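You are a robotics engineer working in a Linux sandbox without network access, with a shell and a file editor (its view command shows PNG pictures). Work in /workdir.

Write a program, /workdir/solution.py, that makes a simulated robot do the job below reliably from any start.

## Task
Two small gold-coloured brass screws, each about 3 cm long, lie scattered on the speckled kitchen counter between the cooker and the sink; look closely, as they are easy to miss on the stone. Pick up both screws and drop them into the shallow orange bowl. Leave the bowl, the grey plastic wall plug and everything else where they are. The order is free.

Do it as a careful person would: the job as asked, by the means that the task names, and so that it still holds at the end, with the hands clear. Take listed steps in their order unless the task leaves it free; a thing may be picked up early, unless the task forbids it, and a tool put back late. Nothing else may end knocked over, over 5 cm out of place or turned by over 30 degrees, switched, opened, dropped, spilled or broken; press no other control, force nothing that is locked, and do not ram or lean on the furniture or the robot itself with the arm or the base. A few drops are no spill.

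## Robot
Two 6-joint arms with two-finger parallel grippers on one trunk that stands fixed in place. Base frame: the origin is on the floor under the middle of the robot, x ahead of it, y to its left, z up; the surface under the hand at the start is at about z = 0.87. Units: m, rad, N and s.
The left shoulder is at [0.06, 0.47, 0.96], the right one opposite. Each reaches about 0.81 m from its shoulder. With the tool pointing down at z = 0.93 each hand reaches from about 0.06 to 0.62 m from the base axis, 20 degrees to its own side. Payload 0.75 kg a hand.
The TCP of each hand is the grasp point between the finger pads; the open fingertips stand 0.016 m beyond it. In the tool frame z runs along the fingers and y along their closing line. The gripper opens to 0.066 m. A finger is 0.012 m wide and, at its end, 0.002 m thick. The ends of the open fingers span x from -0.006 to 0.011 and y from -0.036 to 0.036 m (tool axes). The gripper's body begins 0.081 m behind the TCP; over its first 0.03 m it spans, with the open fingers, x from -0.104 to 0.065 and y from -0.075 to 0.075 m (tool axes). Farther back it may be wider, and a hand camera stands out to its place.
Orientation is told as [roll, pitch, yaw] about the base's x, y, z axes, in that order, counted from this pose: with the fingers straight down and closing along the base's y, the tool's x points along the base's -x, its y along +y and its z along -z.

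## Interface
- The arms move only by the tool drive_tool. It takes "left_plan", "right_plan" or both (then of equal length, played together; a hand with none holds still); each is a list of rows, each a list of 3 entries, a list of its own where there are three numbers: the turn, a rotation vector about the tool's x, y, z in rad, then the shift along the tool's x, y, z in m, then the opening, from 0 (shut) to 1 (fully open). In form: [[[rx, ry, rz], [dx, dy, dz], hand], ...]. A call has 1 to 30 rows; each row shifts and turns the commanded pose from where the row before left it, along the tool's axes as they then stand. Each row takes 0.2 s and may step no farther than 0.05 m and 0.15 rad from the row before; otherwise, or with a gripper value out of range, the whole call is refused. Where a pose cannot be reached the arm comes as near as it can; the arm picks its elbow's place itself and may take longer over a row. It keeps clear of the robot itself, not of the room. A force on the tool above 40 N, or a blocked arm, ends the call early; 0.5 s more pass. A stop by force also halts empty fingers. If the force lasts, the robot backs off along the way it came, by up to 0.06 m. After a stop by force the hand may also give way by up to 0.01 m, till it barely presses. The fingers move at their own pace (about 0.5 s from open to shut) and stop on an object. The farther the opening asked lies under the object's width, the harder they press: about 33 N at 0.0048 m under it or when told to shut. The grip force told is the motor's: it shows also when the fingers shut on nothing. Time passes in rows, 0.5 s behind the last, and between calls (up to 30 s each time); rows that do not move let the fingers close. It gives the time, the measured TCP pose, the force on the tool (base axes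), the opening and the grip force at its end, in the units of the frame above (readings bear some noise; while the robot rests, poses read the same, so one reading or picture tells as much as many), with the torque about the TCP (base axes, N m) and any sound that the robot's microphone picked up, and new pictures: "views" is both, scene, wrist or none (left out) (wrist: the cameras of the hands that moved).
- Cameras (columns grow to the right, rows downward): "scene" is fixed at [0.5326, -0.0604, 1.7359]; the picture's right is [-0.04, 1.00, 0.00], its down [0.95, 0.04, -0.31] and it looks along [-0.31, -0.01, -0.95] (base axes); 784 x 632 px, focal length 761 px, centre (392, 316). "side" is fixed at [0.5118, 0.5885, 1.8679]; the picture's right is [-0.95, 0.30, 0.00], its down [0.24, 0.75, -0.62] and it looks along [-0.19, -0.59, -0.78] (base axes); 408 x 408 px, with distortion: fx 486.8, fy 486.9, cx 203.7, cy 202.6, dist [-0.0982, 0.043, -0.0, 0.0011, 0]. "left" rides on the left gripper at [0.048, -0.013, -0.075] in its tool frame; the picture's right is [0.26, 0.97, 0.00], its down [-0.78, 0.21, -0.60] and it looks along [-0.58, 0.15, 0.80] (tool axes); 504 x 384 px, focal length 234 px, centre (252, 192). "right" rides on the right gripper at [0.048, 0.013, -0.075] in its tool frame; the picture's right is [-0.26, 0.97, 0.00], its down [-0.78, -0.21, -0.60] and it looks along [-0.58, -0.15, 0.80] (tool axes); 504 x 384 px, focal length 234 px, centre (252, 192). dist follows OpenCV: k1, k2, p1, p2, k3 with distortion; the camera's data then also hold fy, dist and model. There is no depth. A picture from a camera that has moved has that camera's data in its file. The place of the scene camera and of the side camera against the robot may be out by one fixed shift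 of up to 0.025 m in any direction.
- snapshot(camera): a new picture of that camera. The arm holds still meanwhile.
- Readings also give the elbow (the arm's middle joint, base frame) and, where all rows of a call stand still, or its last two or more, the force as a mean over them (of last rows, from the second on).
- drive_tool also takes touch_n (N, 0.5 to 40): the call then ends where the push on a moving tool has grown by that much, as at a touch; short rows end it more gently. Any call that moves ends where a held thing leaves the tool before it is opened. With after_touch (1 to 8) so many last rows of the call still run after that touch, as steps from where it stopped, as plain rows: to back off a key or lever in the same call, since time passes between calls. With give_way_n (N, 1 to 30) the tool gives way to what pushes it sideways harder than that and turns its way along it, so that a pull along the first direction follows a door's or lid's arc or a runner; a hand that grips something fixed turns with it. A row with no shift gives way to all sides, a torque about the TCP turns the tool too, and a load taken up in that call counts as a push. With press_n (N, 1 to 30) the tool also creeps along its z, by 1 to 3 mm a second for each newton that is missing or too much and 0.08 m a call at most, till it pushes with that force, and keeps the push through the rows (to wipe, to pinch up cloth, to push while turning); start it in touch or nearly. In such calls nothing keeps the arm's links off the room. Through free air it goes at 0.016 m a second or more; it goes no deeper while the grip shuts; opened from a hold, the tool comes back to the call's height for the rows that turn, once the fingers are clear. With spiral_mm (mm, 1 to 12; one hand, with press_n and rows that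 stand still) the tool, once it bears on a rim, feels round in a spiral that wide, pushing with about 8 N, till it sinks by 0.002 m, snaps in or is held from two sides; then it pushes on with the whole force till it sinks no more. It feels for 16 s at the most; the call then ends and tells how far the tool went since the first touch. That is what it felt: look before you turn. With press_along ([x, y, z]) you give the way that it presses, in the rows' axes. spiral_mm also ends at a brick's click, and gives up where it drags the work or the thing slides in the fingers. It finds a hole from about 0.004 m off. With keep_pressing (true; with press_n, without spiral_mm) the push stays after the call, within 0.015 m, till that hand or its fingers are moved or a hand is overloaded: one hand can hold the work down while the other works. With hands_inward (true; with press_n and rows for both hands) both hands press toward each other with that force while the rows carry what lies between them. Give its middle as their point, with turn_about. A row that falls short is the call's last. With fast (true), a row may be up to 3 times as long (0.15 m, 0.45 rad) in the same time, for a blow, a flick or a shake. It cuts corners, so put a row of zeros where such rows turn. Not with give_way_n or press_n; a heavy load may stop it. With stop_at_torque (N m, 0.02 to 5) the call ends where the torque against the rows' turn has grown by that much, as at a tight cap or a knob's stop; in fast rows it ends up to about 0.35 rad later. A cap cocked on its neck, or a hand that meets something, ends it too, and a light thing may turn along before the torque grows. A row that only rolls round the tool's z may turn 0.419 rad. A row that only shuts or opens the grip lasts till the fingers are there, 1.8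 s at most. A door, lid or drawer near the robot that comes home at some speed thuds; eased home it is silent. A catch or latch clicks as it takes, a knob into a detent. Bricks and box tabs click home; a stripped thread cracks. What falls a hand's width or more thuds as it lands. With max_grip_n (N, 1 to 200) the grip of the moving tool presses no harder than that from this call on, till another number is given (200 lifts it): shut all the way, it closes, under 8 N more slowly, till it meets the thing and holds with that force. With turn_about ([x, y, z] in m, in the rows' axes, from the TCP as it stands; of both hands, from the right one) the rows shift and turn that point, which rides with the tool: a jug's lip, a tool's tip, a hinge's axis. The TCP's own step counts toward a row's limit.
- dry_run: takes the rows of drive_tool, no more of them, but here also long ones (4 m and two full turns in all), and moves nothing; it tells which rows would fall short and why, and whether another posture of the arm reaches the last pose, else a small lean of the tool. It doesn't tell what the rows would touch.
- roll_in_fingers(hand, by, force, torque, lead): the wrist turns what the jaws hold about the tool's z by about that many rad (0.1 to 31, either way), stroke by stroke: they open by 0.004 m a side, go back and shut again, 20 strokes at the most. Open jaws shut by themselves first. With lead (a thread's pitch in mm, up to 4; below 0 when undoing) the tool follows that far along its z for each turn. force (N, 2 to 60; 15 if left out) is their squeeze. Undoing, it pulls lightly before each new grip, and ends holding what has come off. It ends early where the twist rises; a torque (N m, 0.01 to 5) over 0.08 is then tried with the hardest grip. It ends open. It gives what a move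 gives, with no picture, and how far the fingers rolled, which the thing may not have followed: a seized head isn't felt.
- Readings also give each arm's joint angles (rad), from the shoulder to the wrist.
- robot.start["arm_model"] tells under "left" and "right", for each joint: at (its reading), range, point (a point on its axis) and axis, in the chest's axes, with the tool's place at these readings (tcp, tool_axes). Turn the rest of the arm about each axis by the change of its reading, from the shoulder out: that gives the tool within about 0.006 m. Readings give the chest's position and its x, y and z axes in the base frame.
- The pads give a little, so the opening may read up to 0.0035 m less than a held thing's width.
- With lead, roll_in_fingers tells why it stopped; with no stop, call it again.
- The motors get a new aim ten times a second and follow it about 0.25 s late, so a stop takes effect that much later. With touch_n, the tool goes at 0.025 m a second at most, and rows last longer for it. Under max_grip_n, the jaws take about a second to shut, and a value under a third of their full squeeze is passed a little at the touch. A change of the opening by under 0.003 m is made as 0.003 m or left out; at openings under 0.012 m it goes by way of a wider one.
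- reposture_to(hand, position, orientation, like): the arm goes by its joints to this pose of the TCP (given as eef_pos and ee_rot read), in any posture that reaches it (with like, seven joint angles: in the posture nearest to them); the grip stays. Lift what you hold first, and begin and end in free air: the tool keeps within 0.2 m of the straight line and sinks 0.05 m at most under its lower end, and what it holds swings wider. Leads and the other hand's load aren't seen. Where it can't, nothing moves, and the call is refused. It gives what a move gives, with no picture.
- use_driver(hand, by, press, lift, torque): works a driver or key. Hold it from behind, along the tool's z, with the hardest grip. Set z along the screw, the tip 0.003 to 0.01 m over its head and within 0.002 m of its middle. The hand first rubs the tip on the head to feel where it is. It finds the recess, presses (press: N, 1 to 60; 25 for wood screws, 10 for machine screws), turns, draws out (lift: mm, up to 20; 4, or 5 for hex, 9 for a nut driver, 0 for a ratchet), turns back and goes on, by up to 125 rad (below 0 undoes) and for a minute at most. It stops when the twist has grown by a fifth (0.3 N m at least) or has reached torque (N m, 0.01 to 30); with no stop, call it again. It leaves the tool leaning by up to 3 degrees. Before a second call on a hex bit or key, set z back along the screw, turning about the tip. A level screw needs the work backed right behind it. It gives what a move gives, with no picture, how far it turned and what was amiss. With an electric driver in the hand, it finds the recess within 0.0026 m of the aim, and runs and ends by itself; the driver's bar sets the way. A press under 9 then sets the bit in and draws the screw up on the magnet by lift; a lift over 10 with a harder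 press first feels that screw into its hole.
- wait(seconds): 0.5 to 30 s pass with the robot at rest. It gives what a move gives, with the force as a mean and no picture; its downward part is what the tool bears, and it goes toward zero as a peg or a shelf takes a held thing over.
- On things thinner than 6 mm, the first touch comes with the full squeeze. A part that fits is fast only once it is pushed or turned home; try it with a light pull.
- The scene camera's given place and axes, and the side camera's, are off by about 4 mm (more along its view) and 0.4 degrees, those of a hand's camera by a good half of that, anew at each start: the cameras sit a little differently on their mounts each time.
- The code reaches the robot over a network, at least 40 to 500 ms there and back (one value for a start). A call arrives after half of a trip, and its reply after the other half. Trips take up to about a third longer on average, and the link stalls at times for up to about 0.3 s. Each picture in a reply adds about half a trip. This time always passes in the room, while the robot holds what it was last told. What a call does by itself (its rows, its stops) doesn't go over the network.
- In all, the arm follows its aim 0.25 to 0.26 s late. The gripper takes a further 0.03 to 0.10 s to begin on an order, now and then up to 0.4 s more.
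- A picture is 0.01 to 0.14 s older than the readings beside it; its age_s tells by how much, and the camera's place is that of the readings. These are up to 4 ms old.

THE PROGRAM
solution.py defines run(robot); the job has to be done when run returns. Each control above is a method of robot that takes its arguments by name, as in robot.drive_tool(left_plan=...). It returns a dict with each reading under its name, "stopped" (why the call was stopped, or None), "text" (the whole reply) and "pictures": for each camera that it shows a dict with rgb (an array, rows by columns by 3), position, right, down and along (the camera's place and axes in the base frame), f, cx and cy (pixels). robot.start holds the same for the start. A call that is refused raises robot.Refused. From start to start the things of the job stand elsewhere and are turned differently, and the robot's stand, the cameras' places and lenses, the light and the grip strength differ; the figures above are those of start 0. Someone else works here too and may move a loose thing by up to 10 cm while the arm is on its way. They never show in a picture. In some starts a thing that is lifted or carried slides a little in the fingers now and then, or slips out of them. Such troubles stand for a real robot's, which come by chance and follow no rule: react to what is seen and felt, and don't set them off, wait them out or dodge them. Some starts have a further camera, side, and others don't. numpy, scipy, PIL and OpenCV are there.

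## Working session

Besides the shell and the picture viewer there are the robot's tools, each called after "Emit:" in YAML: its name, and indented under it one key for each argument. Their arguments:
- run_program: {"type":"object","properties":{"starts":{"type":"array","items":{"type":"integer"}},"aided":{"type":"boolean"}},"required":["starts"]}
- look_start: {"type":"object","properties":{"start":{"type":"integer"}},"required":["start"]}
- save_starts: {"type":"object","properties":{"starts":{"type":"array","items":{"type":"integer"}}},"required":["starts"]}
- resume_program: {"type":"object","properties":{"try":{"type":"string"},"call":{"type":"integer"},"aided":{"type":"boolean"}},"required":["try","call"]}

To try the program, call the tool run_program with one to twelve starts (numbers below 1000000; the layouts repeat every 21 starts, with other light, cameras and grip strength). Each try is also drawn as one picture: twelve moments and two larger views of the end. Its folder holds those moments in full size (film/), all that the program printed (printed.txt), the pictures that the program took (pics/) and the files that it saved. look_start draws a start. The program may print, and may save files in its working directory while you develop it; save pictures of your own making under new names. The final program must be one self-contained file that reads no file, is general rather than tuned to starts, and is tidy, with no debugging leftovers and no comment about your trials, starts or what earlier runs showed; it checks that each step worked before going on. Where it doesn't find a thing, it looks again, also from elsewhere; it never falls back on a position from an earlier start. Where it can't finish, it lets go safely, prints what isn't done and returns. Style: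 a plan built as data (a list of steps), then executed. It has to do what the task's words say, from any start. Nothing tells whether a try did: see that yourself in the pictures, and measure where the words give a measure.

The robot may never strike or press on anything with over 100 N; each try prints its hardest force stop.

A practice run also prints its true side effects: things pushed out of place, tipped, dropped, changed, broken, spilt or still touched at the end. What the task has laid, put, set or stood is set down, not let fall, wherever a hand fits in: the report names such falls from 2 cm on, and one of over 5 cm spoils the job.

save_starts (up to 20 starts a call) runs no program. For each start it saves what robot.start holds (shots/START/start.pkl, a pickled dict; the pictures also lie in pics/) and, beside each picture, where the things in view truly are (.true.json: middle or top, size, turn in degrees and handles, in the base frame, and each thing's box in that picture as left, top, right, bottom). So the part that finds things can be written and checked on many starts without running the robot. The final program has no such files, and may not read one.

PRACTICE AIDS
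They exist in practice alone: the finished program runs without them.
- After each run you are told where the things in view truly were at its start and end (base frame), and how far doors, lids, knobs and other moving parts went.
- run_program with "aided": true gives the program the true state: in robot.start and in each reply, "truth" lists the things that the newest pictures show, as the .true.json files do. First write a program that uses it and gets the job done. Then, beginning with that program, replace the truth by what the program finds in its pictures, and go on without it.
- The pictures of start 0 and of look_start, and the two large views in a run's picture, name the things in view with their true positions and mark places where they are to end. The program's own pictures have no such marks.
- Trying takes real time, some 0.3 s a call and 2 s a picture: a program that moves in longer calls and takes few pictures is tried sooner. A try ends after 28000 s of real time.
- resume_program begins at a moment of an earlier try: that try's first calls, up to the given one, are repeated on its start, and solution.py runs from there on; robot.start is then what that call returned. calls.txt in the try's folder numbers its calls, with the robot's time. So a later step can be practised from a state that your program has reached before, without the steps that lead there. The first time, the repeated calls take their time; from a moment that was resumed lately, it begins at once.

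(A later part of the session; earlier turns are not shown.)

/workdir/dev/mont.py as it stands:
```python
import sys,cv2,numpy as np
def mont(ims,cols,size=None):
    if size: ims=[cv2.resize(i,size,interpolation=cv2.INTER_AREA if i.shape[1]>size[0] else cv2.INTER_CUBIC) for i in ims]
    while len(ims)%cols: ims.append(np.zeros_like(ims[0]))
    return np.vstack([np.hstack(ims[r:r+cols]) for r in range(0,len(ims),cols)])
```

View /workdir/dev/m0.png

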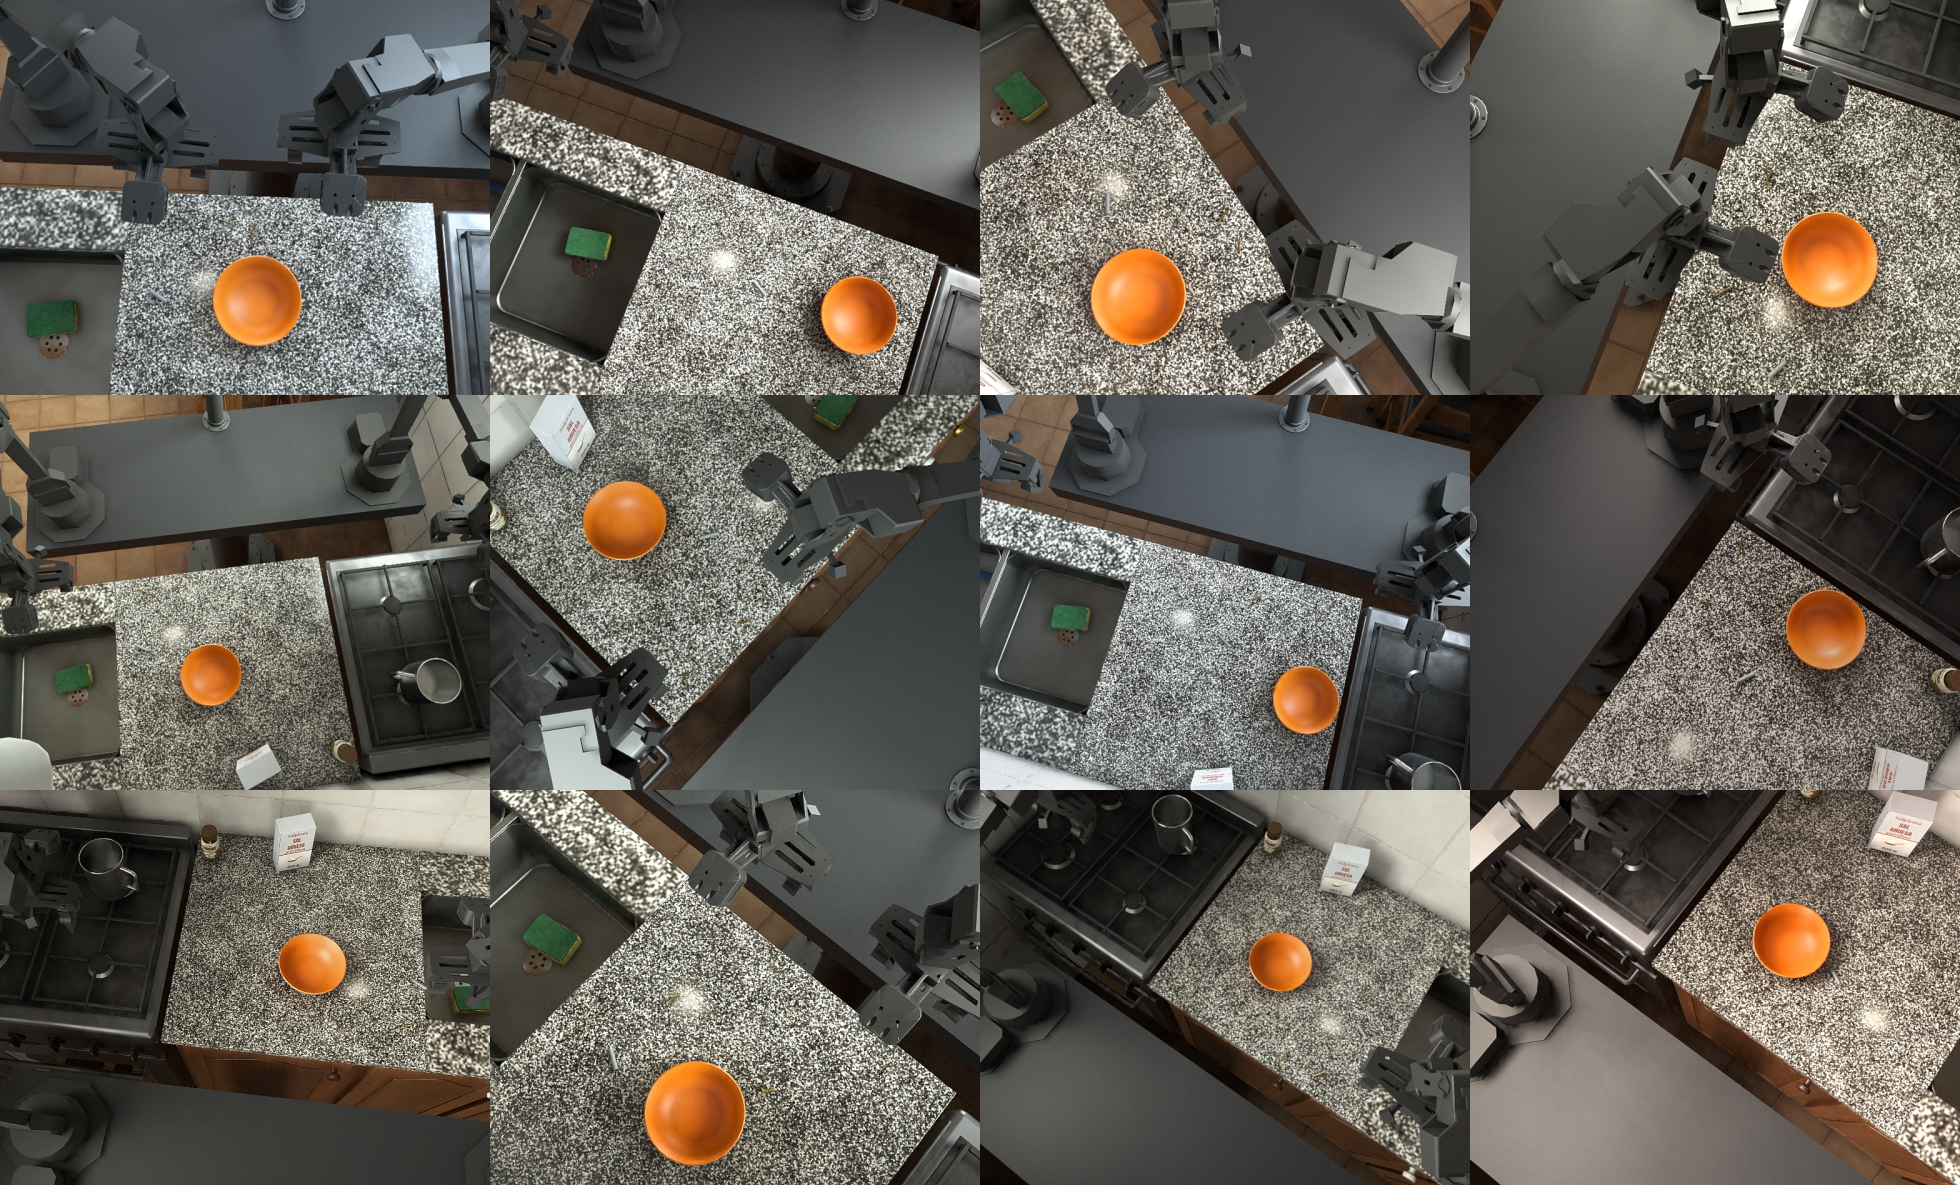

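View /workdir/dev/m1.png

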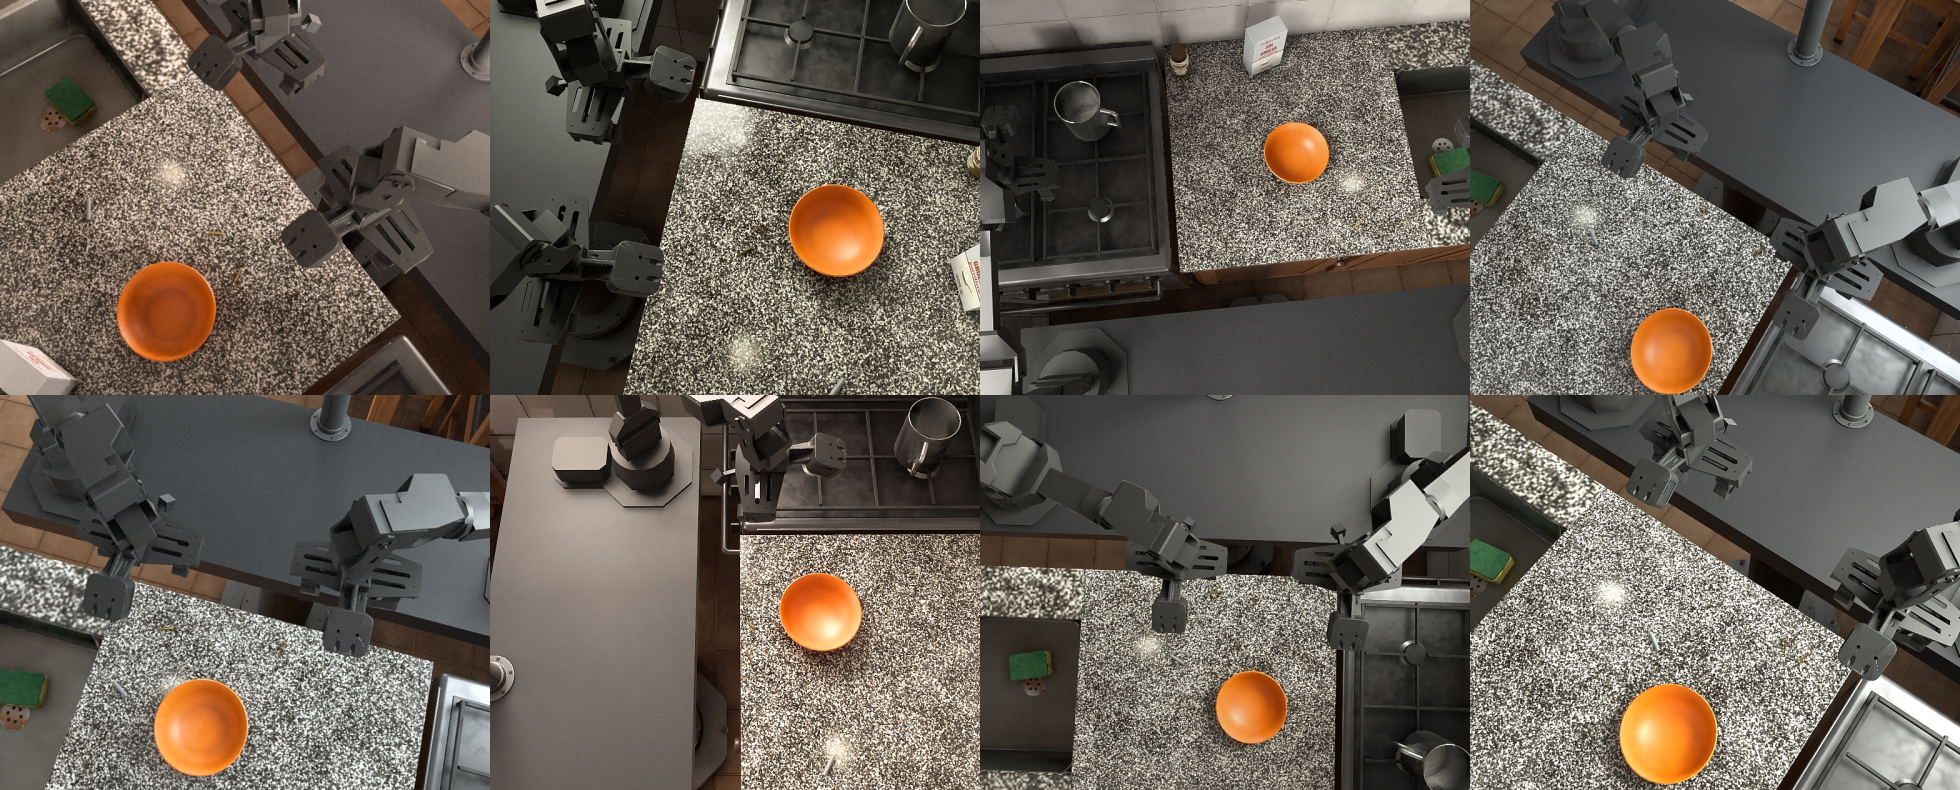

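```bash
cd /workdir; cat > dev/crops.py <<'E'
import sys; sys.path.insert(0,'dev')
from mont import *
import json,pickle
ims=[]
for i in range(40):
    s=pickle.load(open(f'shots/{i}/start.pkl','rb'))
    t=json.load(open(f'shots/{i}/pics/000_scene.true.json'))
    im=cv2.copyMakeBorder(s['pictures']['scene']['rgb'][...,::-1],40,40,40,40,cv2.BORDER_CONSTANT)
    b=[x for x in t['things'] if x['name']=='bowl'][0]
    out=[]
    for x in t['things']:
        if x['name']=='wood screw':
            out.append((x['centre'][:2],x['yaw'],round(np.hypot(x['centre'][0]-b['centre'][0],x['centre'][1]-b['centre'][1]),3)))
            if 'box' not in x: print('no box',i); continue
            u=(x['box'][0]+x['box'][2])//2+40; v=(x['box'][1]+x['box'][3])//2+40
            c=cv2.resize(im[v-24:v+24,u-24:u+24],(192,192),interpolation=cv2.INTER_NEAREST)
            cv2.putText(c,str(i),(3,16),0,0.6,(0,0,255),2)
            ims.append(c)
    print(i,'side' in s['pictures'],b['centre'][:2],out,[x['centre'][:2] for x in t['things'] if x['name']=='wall plug'], s['pictures']['left']['f'],s['pictures']['right']['f'], 'dist' in s['pictures']['scene'], 'dist' in s['pictures']['left'], s['pictures']['scene']['rgb'].shape, s['chest position'])
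cv2.imwrite('dev/m0.png',mont(ims,10))
E
python3 dev/crops.py
```

```text
0 True [0.463, -0.044] [([0.329, -0.055], -113.0, np.float64(0.134)), ([0.319, -0.104], -19.0, np.float64(0.156))] [[0.46, -0.22]] 234.4 234.4 False False (632, 784, 3) [0.0, 0.0, 0.9599]
1 True [0.491, 0.202] [([0.374, 0.22], 19.0, np.float64(0.118)), ([0.357, 0.139], 66.0, np.float64(0.148))] [] 234.4 234.4 False False (632, 784, 3) [0.0002, 0.0001, 0.96]
2 True [0.492, 0.058] [([0.31, 0.073], 155.0, np.float64(0.183)), ([0.308, 0.016], 114.0, np.float64(0.189))] [[0.46, -0.113]] 234.4 234.4 False False (632, 784, 3) [0.0, -0.0, 0.96]
3 True [0.479, -0.034] [([0.348, 0.071], -7.0, np.float64(0.168)), ([0.34, -0.134], 139.0, np.float64(0.171))] [[0.46, -0.219]] 234.4 234.4 False False (632, 784, 3) [-0.0002, 0.0, 0.9598]
4 True [0.604, -0.095] [([0.355, -0.171], 41.0, np.float64(0.26)), ([0.352, -0.262], 153.0, np.float64(0.302))] [[0.51, -0.271]] 234.4 234.4 False False (632, 784, 3) [0.0, 0.0, 0.9598]
5 True [0.578, 0.082] [([0.308, 0.2], 158.0, np.float64(0.295)), ([0.299, 0.061], -29.0, np.float64(0.28))] [[0.46, -0.01]] 234.4 234.4 False False (632, 784, 3) [-0.0002, 0.0002, 0.9602]
6 True [0.542, 0.193] [([0.324, 0.204], 169.0, np.float64(0.218)), ([0.338, 0.021], 28.0, np.float64(0.267))] [[0.46, -0.022]] 234.4 234.4 False False (632, 784, 3) [-0.0001, 0.0, 0.9601]
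7 True [0.531, 0.244] [([0.304, 0.297], -136.0, np.float64(0.233)), ([0.314, 0.163], -67.0, np.float64(0.232))] [[0.46, 0.087]] 234.4 234.4 False False (632, 784, 3) [-0.0, -0.0001, 0.96]
8 True [0.463, -0.027] [([0.337, -0.097], -63.0, np.float64(0.144)), ([0.357, -0.246], 10.0, np.float64(0.243))] [[0.46, -0.276]] 234.4 234.4 False False (632, 784, 3) [0.0003, 0.0, 0.9601]
9 True [0.56, -0.001] [([0.46, 0.059], -125.0, np.float64(0.117)), ([0.446, -0.156], -100.0, np.float64(0.192))] [[0.585, -0.16]] 234.4 234.4 False False (632, 784, 3) [-0.0, -0.0001, 0.9599]
10 True [0.482, -0.007] [([0.306, -0.133], -100.0, np.float64(0.216)), ([0.313, -0.219], -125.0, np.float64(0.271))] [[0.46, -0.253]] 234.4 234.4 False False (632, 784, 3) [-0.0, -0.0001, 0.9599]
11 True [0.454, 0.082] [([0.309, 0.232], -64.0, np.float64(0.209)), ([0.292, 0.154], 148.0, np.float64(0.177))] [] 234.4 234.4 False False (632, 784, 3) [-0.0001, 0.0001, 0.96]
12 True [0.566, 0.069] [([0.444, 0.08], -60.0, np.float64(0.122)), ([0.431, -0.001], -128.0, np.float64(0.152))] [[0.584, -0.16]] 234.4 234.4 False False (632, 784, 3) [0.0001, -0.0001, 0.96]
13 True [0.59, 0.073] [([0.475, 0.063], -117.0, np.float64(0.115)), ([0.457, 0.023], 131.0, np.float64(0.142))] [[0.629, -0.16]] 234.4 234.4 False False (632, 784, 3) [0.0001, 0.0001, 0.9601]
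14 True [0.505, -0.055] [([0.331, -0.177], -154.0, np.float64(0.213)), ([0.328, -0.287], 11.0, np.float64(0.292))] [[0.46, -0.276]] 234.4 234.4 False False (632, 784, 3) [-0.0001, -0.0, 0.9599]
15 True [0.556, 0.123] [([0.301, 0.164], 85.0, np.float64(0.258)), ([0.29, 0.021], 87.0, np.float64(0.285))] [[0.46, -0.142]] 234.4 234.4 False False (632, 784, 3) [0.0, 0.0001, 0.96]
16 True [0.484, -0.071] [([0.317, 0.02], 87.0, np.float64(0.19)), ([0.336, -0.185], 19.0, np.float64(0.187))] [[0.46, -0.228]] 234.4 234.4 False False (632, 784, 3) [-0.0, 0.0, 0.96]
17 True [0.41, 0.105] [([0.286, 0.089], -145.0, np.float64(0.125)), ([0.281, 0.031], -155.0, np.float64(0.149))] [[0.416, -0.16]] 234.4 234.4 False False (632, 784, 3) [0.0001, -0.0, 0.9599]
18 True [0.549, 0.096] [([0.319, 0.097], -64.0, np.float64(0.23)), ([0.308, 0.008], 5.0, np.float64(0.257))] [[0.46, -0.069]] 234.4 234.4 False False (632, 784, 3) [-0.0, 0.0001, 0.96]
19 True [0.57, 0.104] [([0.333, 0.208], -106.0, np.float64(0.259)), ([0.336, 0.171], 118.0, np.float64(0.243))] [[0.46, -0.016]] 234.4 234.4 False False (632, 784, 3) [-0.0001, 0.0001, 0.9601]
20 True [0.494, 0.128] [([0.324, 0.249], -17.0, np.float64(0.209)), ([0.334, 0.065], -29.0, np.float64(0.172))] [[0.46, -0.015]] 234.4 234.4 False False (632, 784, 3) [0.0001, 0.0001, 0.96]
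21 True [0.463, -0.044] [([0.329, -0.055], -113.0, np.float64(0.134)), ([0.319, -0.104], -19.0, np.float64(0.156))] [[0.46, -0.22]] 234.4 234.4 False False (632, 784, 3) [0.0001, 0.0001, 0.96]
22 True [0.491, 0.202] [([0.374, 0.22], 19.0, np.float64(0.118)), ([0.357, 0.139], 66.0, np.float64(0.148))] [] 234.4 234.4 False False (632, 784, 3) [0.0001, 0.0, 0.96]
23 True [0.492, 0.058] [([0.31, 0.073], 155.0, np.float64(0.183)), ([0.308, 0.016], 114.0, np.float64(0.189))] [[0.46, -0.113]] 234.4 234.4 False False (632, 784, 3) [0.0002, 0.0002, 0.9602]
24 True [0.479, -0.034] [([0.348, 0.071], -7.0, np.float64(0.168)), ([0.34, -0.134], 139.0, np.float64(0.171))] [[0.46, -0.219]] 234.4 234.4 False False (632, 784, 3) [-0.0, -0.0001, 0.96]
25 True [0.604, -0.095] [([0.355, -0.171], 41.0, np.float64(0.26)), ([0.352, -0.262], 153.0, np.float64(0.302))] [[0.51, -0.271]] 234.4 234.4 False False (632, 784, 3) [-0.0, -0.0, 0.9601]
26 True [0.578, 0.082] [([0.308, 0.2], 158.0, np.float64(0.295)), ([0.299, 0.061], -29.0, np.float64(0.28))] [[0.46, -0.01]] 234.4 234.4 False False (632, 784, 3) [0.0, 0.0, 0.96]
27 True [0.542, 0.193] [([0.324, 0.204], 169.0, np.float64(0.218)), ([0.338, 0.021], 28.0, np.float64(0.267))] [[0.46, -0.022]] 234.4 234.4 False False (632, 784, 3) [0.0001, -0.0, 0.9598]
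28 True [0.531, 0.244] [([0.304, 0.297], -136.0, np.float64(0.233)), ([0.314, 0.163], -67.0, np.float64(0.232))] [] 234.4 234.4 False False (632, 784, 3) [0.0, 0.0001, 0.96]
29 True [0.463, -0.027] [([0.337, -0.097], -63.0, np.float64(0.144)), ([0.357, -0.246], 10.0, np.float64(0.243))] [[0.46, -0.276]] 234.4 234.4 False False (632, 784, 3) [-0.0001, -0.0, 0.96]
30 True [0.56, -0.001] [([0.46, 0.059], -125.0, np.float64(0.117)), ([0.446, -0.156], -100.0, np.float64(0.192))] [[0.585, -0.16]] 234.4 234.4 False False (632, 784, 3) [0.0001, 0.0, 0.9599]
31 True [0.482, -0.007] [([0.306, -0.133], -100.0, np.float64(0.216)), ([0.313, -0.219], -125.0, np.float64(0.271))] [[0.46, -0.253]] 234.4 234.4 False False (632, 784, 3) [-0.0001, 0.0, 0.96]
32 True [0.454, 0.082] [([0.309, 0.232], -64.0, np.float64(0.209)), ([0.292, 0.154], 148.0, np.float64(0.177))] [] 234.4 234.4 False False (632, 784, 3) [-0.0001, -0.0, 0.9601]
33 True [0.566, 0.069] [([0.444, 0.08], -60.0, np.float64(0.122)), ([0.431, -0.001], -128.0, np.float64(0.152))] [[0.584, -0.16]] 234.4 234.4 False False (632, 784, 3) [0.0, -0.0, 0.9601]
34 True [0.59, 0.073] [([0.475, 0.063], -117.0, np.float64(0.115)), ([0.457, 0.023], 131.0, np.float64(0.142))] [[0.629, -0.16]] 234.4 234.4 False False (632, 784, 3) [0.0001, 0.0, 0.96]
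35 True [0.505, -0.055] [([0.331, -0.177], -154.0, np.float64(0.213)), ([0.328, -0.287], 11.0, np.float64(0.292))] [[0.46, -0.276]] 234.4 234.4 False False (632, 784, 3) [-0.0, -0.0001, 0.96]
36 True [0.556, 0.123] [([0.301, 0.164], 85.0, np.float64(0.258)), ([0.29, 0.021], 87.0, np.float64(0.285))] [[0.46, -0.142]] 234.4 234.4 False False (632, 784, 3) [0.0001, 0.0001, 0.96]
37 True [0.484, -0.071] [([0.317, 0.02], 87.0, np.float64(0.19)), ([0.336, -0.185], 19.0, np.float64(0.187))] [[0.46, -0.228]] 234.4 234.4 False False (632, 784, 3) [0.0001, -0.0001, 0.96]
38 True [0.41, 0.105] [([0.286, 0.089], -145.0, np.float64(0.125)), ([0.281, 0.031], -155.0, np.float64(0.149))] [[0.416, -0.16]] 234.4 234.4 False False (632, 784, 3) [0.0002, 0.0002, 0.96]
39 True [0.549, 0.096] [([0.319, 0.097], -64.0, np.float64(0.23)), ([0.308, 0.008], 5.0, np.float64(0.257))] [[0.46, -0.069]] 234.4 234.4 False False (632, 784, 3) [-0.0001, 0.0, 0.9601]
```

View /workdir/dev/m0.png

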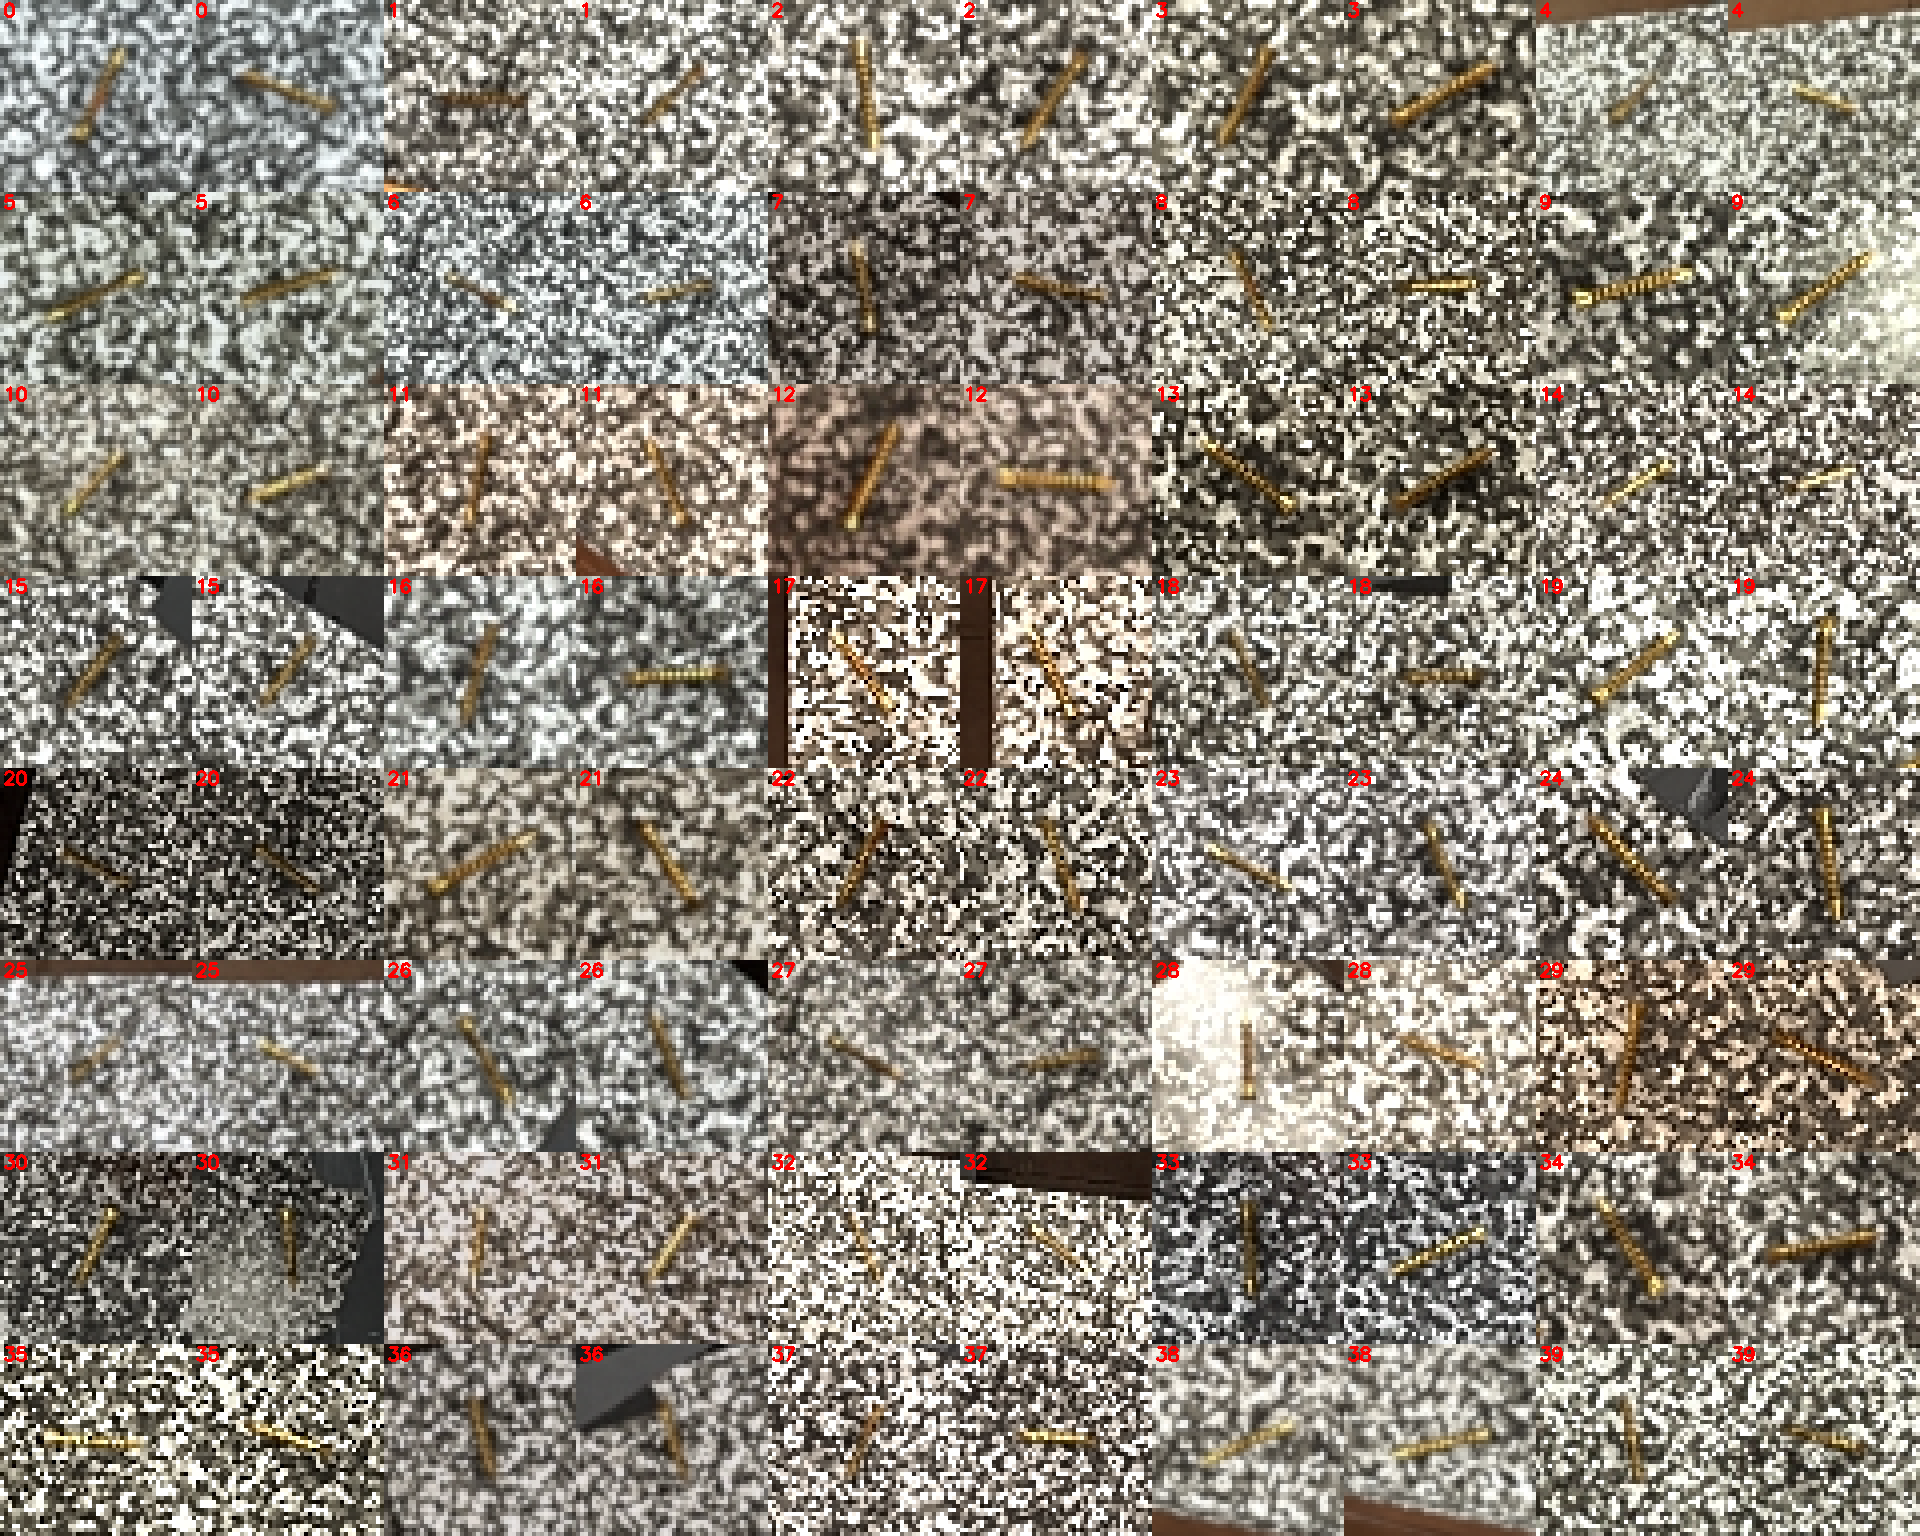

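```bash
cd /workdir; cat > dev/vis.py <<'E'
import numpy as np, cv2
def axes(p): return np.stack([p['right'],p['down'],p['along']],1).astype(float)
def project(p,P):
    q=(np.asarray(P,float)-p['position'])@axes(p)
    z=np.maximum(q[...,2],1e-4); x=q[...,0]/z; y=q[...,1]/z
    if 'dist' in p:
        k1,k2,p1,p2,k3=p['dist']; r2=np.minimum(x*x+y*y,2); g=1+r2*(k1+r2*(k2+r2*k3))
        x,y=x*g+2*p1*x*y+p2*(r2+2*x*x), y*g+p1*(r2+2*y*y)+2*p2*x*y
    return np.stack([p['cx']+p['f']*x,p['cy']+p.get('fy',p['f'])*y],-1)
def topview(p,x0,y0,nx,ny,res,z):
    X,Y=np.meshgrid(x0+res*np.arange(nx),y0+res*np.arange(ny),indexing='ij')
    uv=project(p,np.stack([X,Y,np.full_like(X,z)],-1)).astype(np.float32)-0.5
    h,w=p['rgb'].shape[:2]
    ok=(uv[...,0]>=0)&(uv[...,0]<=w-1)&(uv[...,1]>=0)&(uv[...,1]<=h-1)
    return cv2.remap(p['rgb'].astype(np.float32),uv[...,0],uv[...,1],cv2.INTER_LINEAR,borderMode=cv2.BORDER_REPLICATE),ok
E
cat > dev/t1.py <<'E'
import sys; sys.path.insert(0,'dev')
from mont import *; from vis import *
import json,pickle
ims=[]
for i in [0,4,17,20,29,32]:
    s=pickle.load(open(f'shots/{i}/start.pkl','rb'))
    m,ok=topview(s['pictures']['scene'],0.2,-0.45,620,900,0.001,0.872)
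    b=cv2.GaussianBlur(m,(0,0),1.2)
    c=np.log((b[...,0]+b[...,1])/2+10)-np.log(b[...,2]+10)
    c8=np.clip(c*200+80,0,255).astype(np.uint8)
    r=c8.astype(np.float32)-cv2.medianBlur(c8,25)
    ims+= [(m[...,::-1]*ok[...,None]).astype(np.uint8), cv2.cvtColor(np.clip(r*3+50,0,255).astype(np.uint8)*ok,cv2.COLOR_GRAY2BGR)]
cv2.imwrite('dev/m0.png',mont(ims[:6],2));cv2.imwrite('dev/m1.png',mont(ims[6:],2))
E
python3 dev/t1.py
```

```text
(no output)
```

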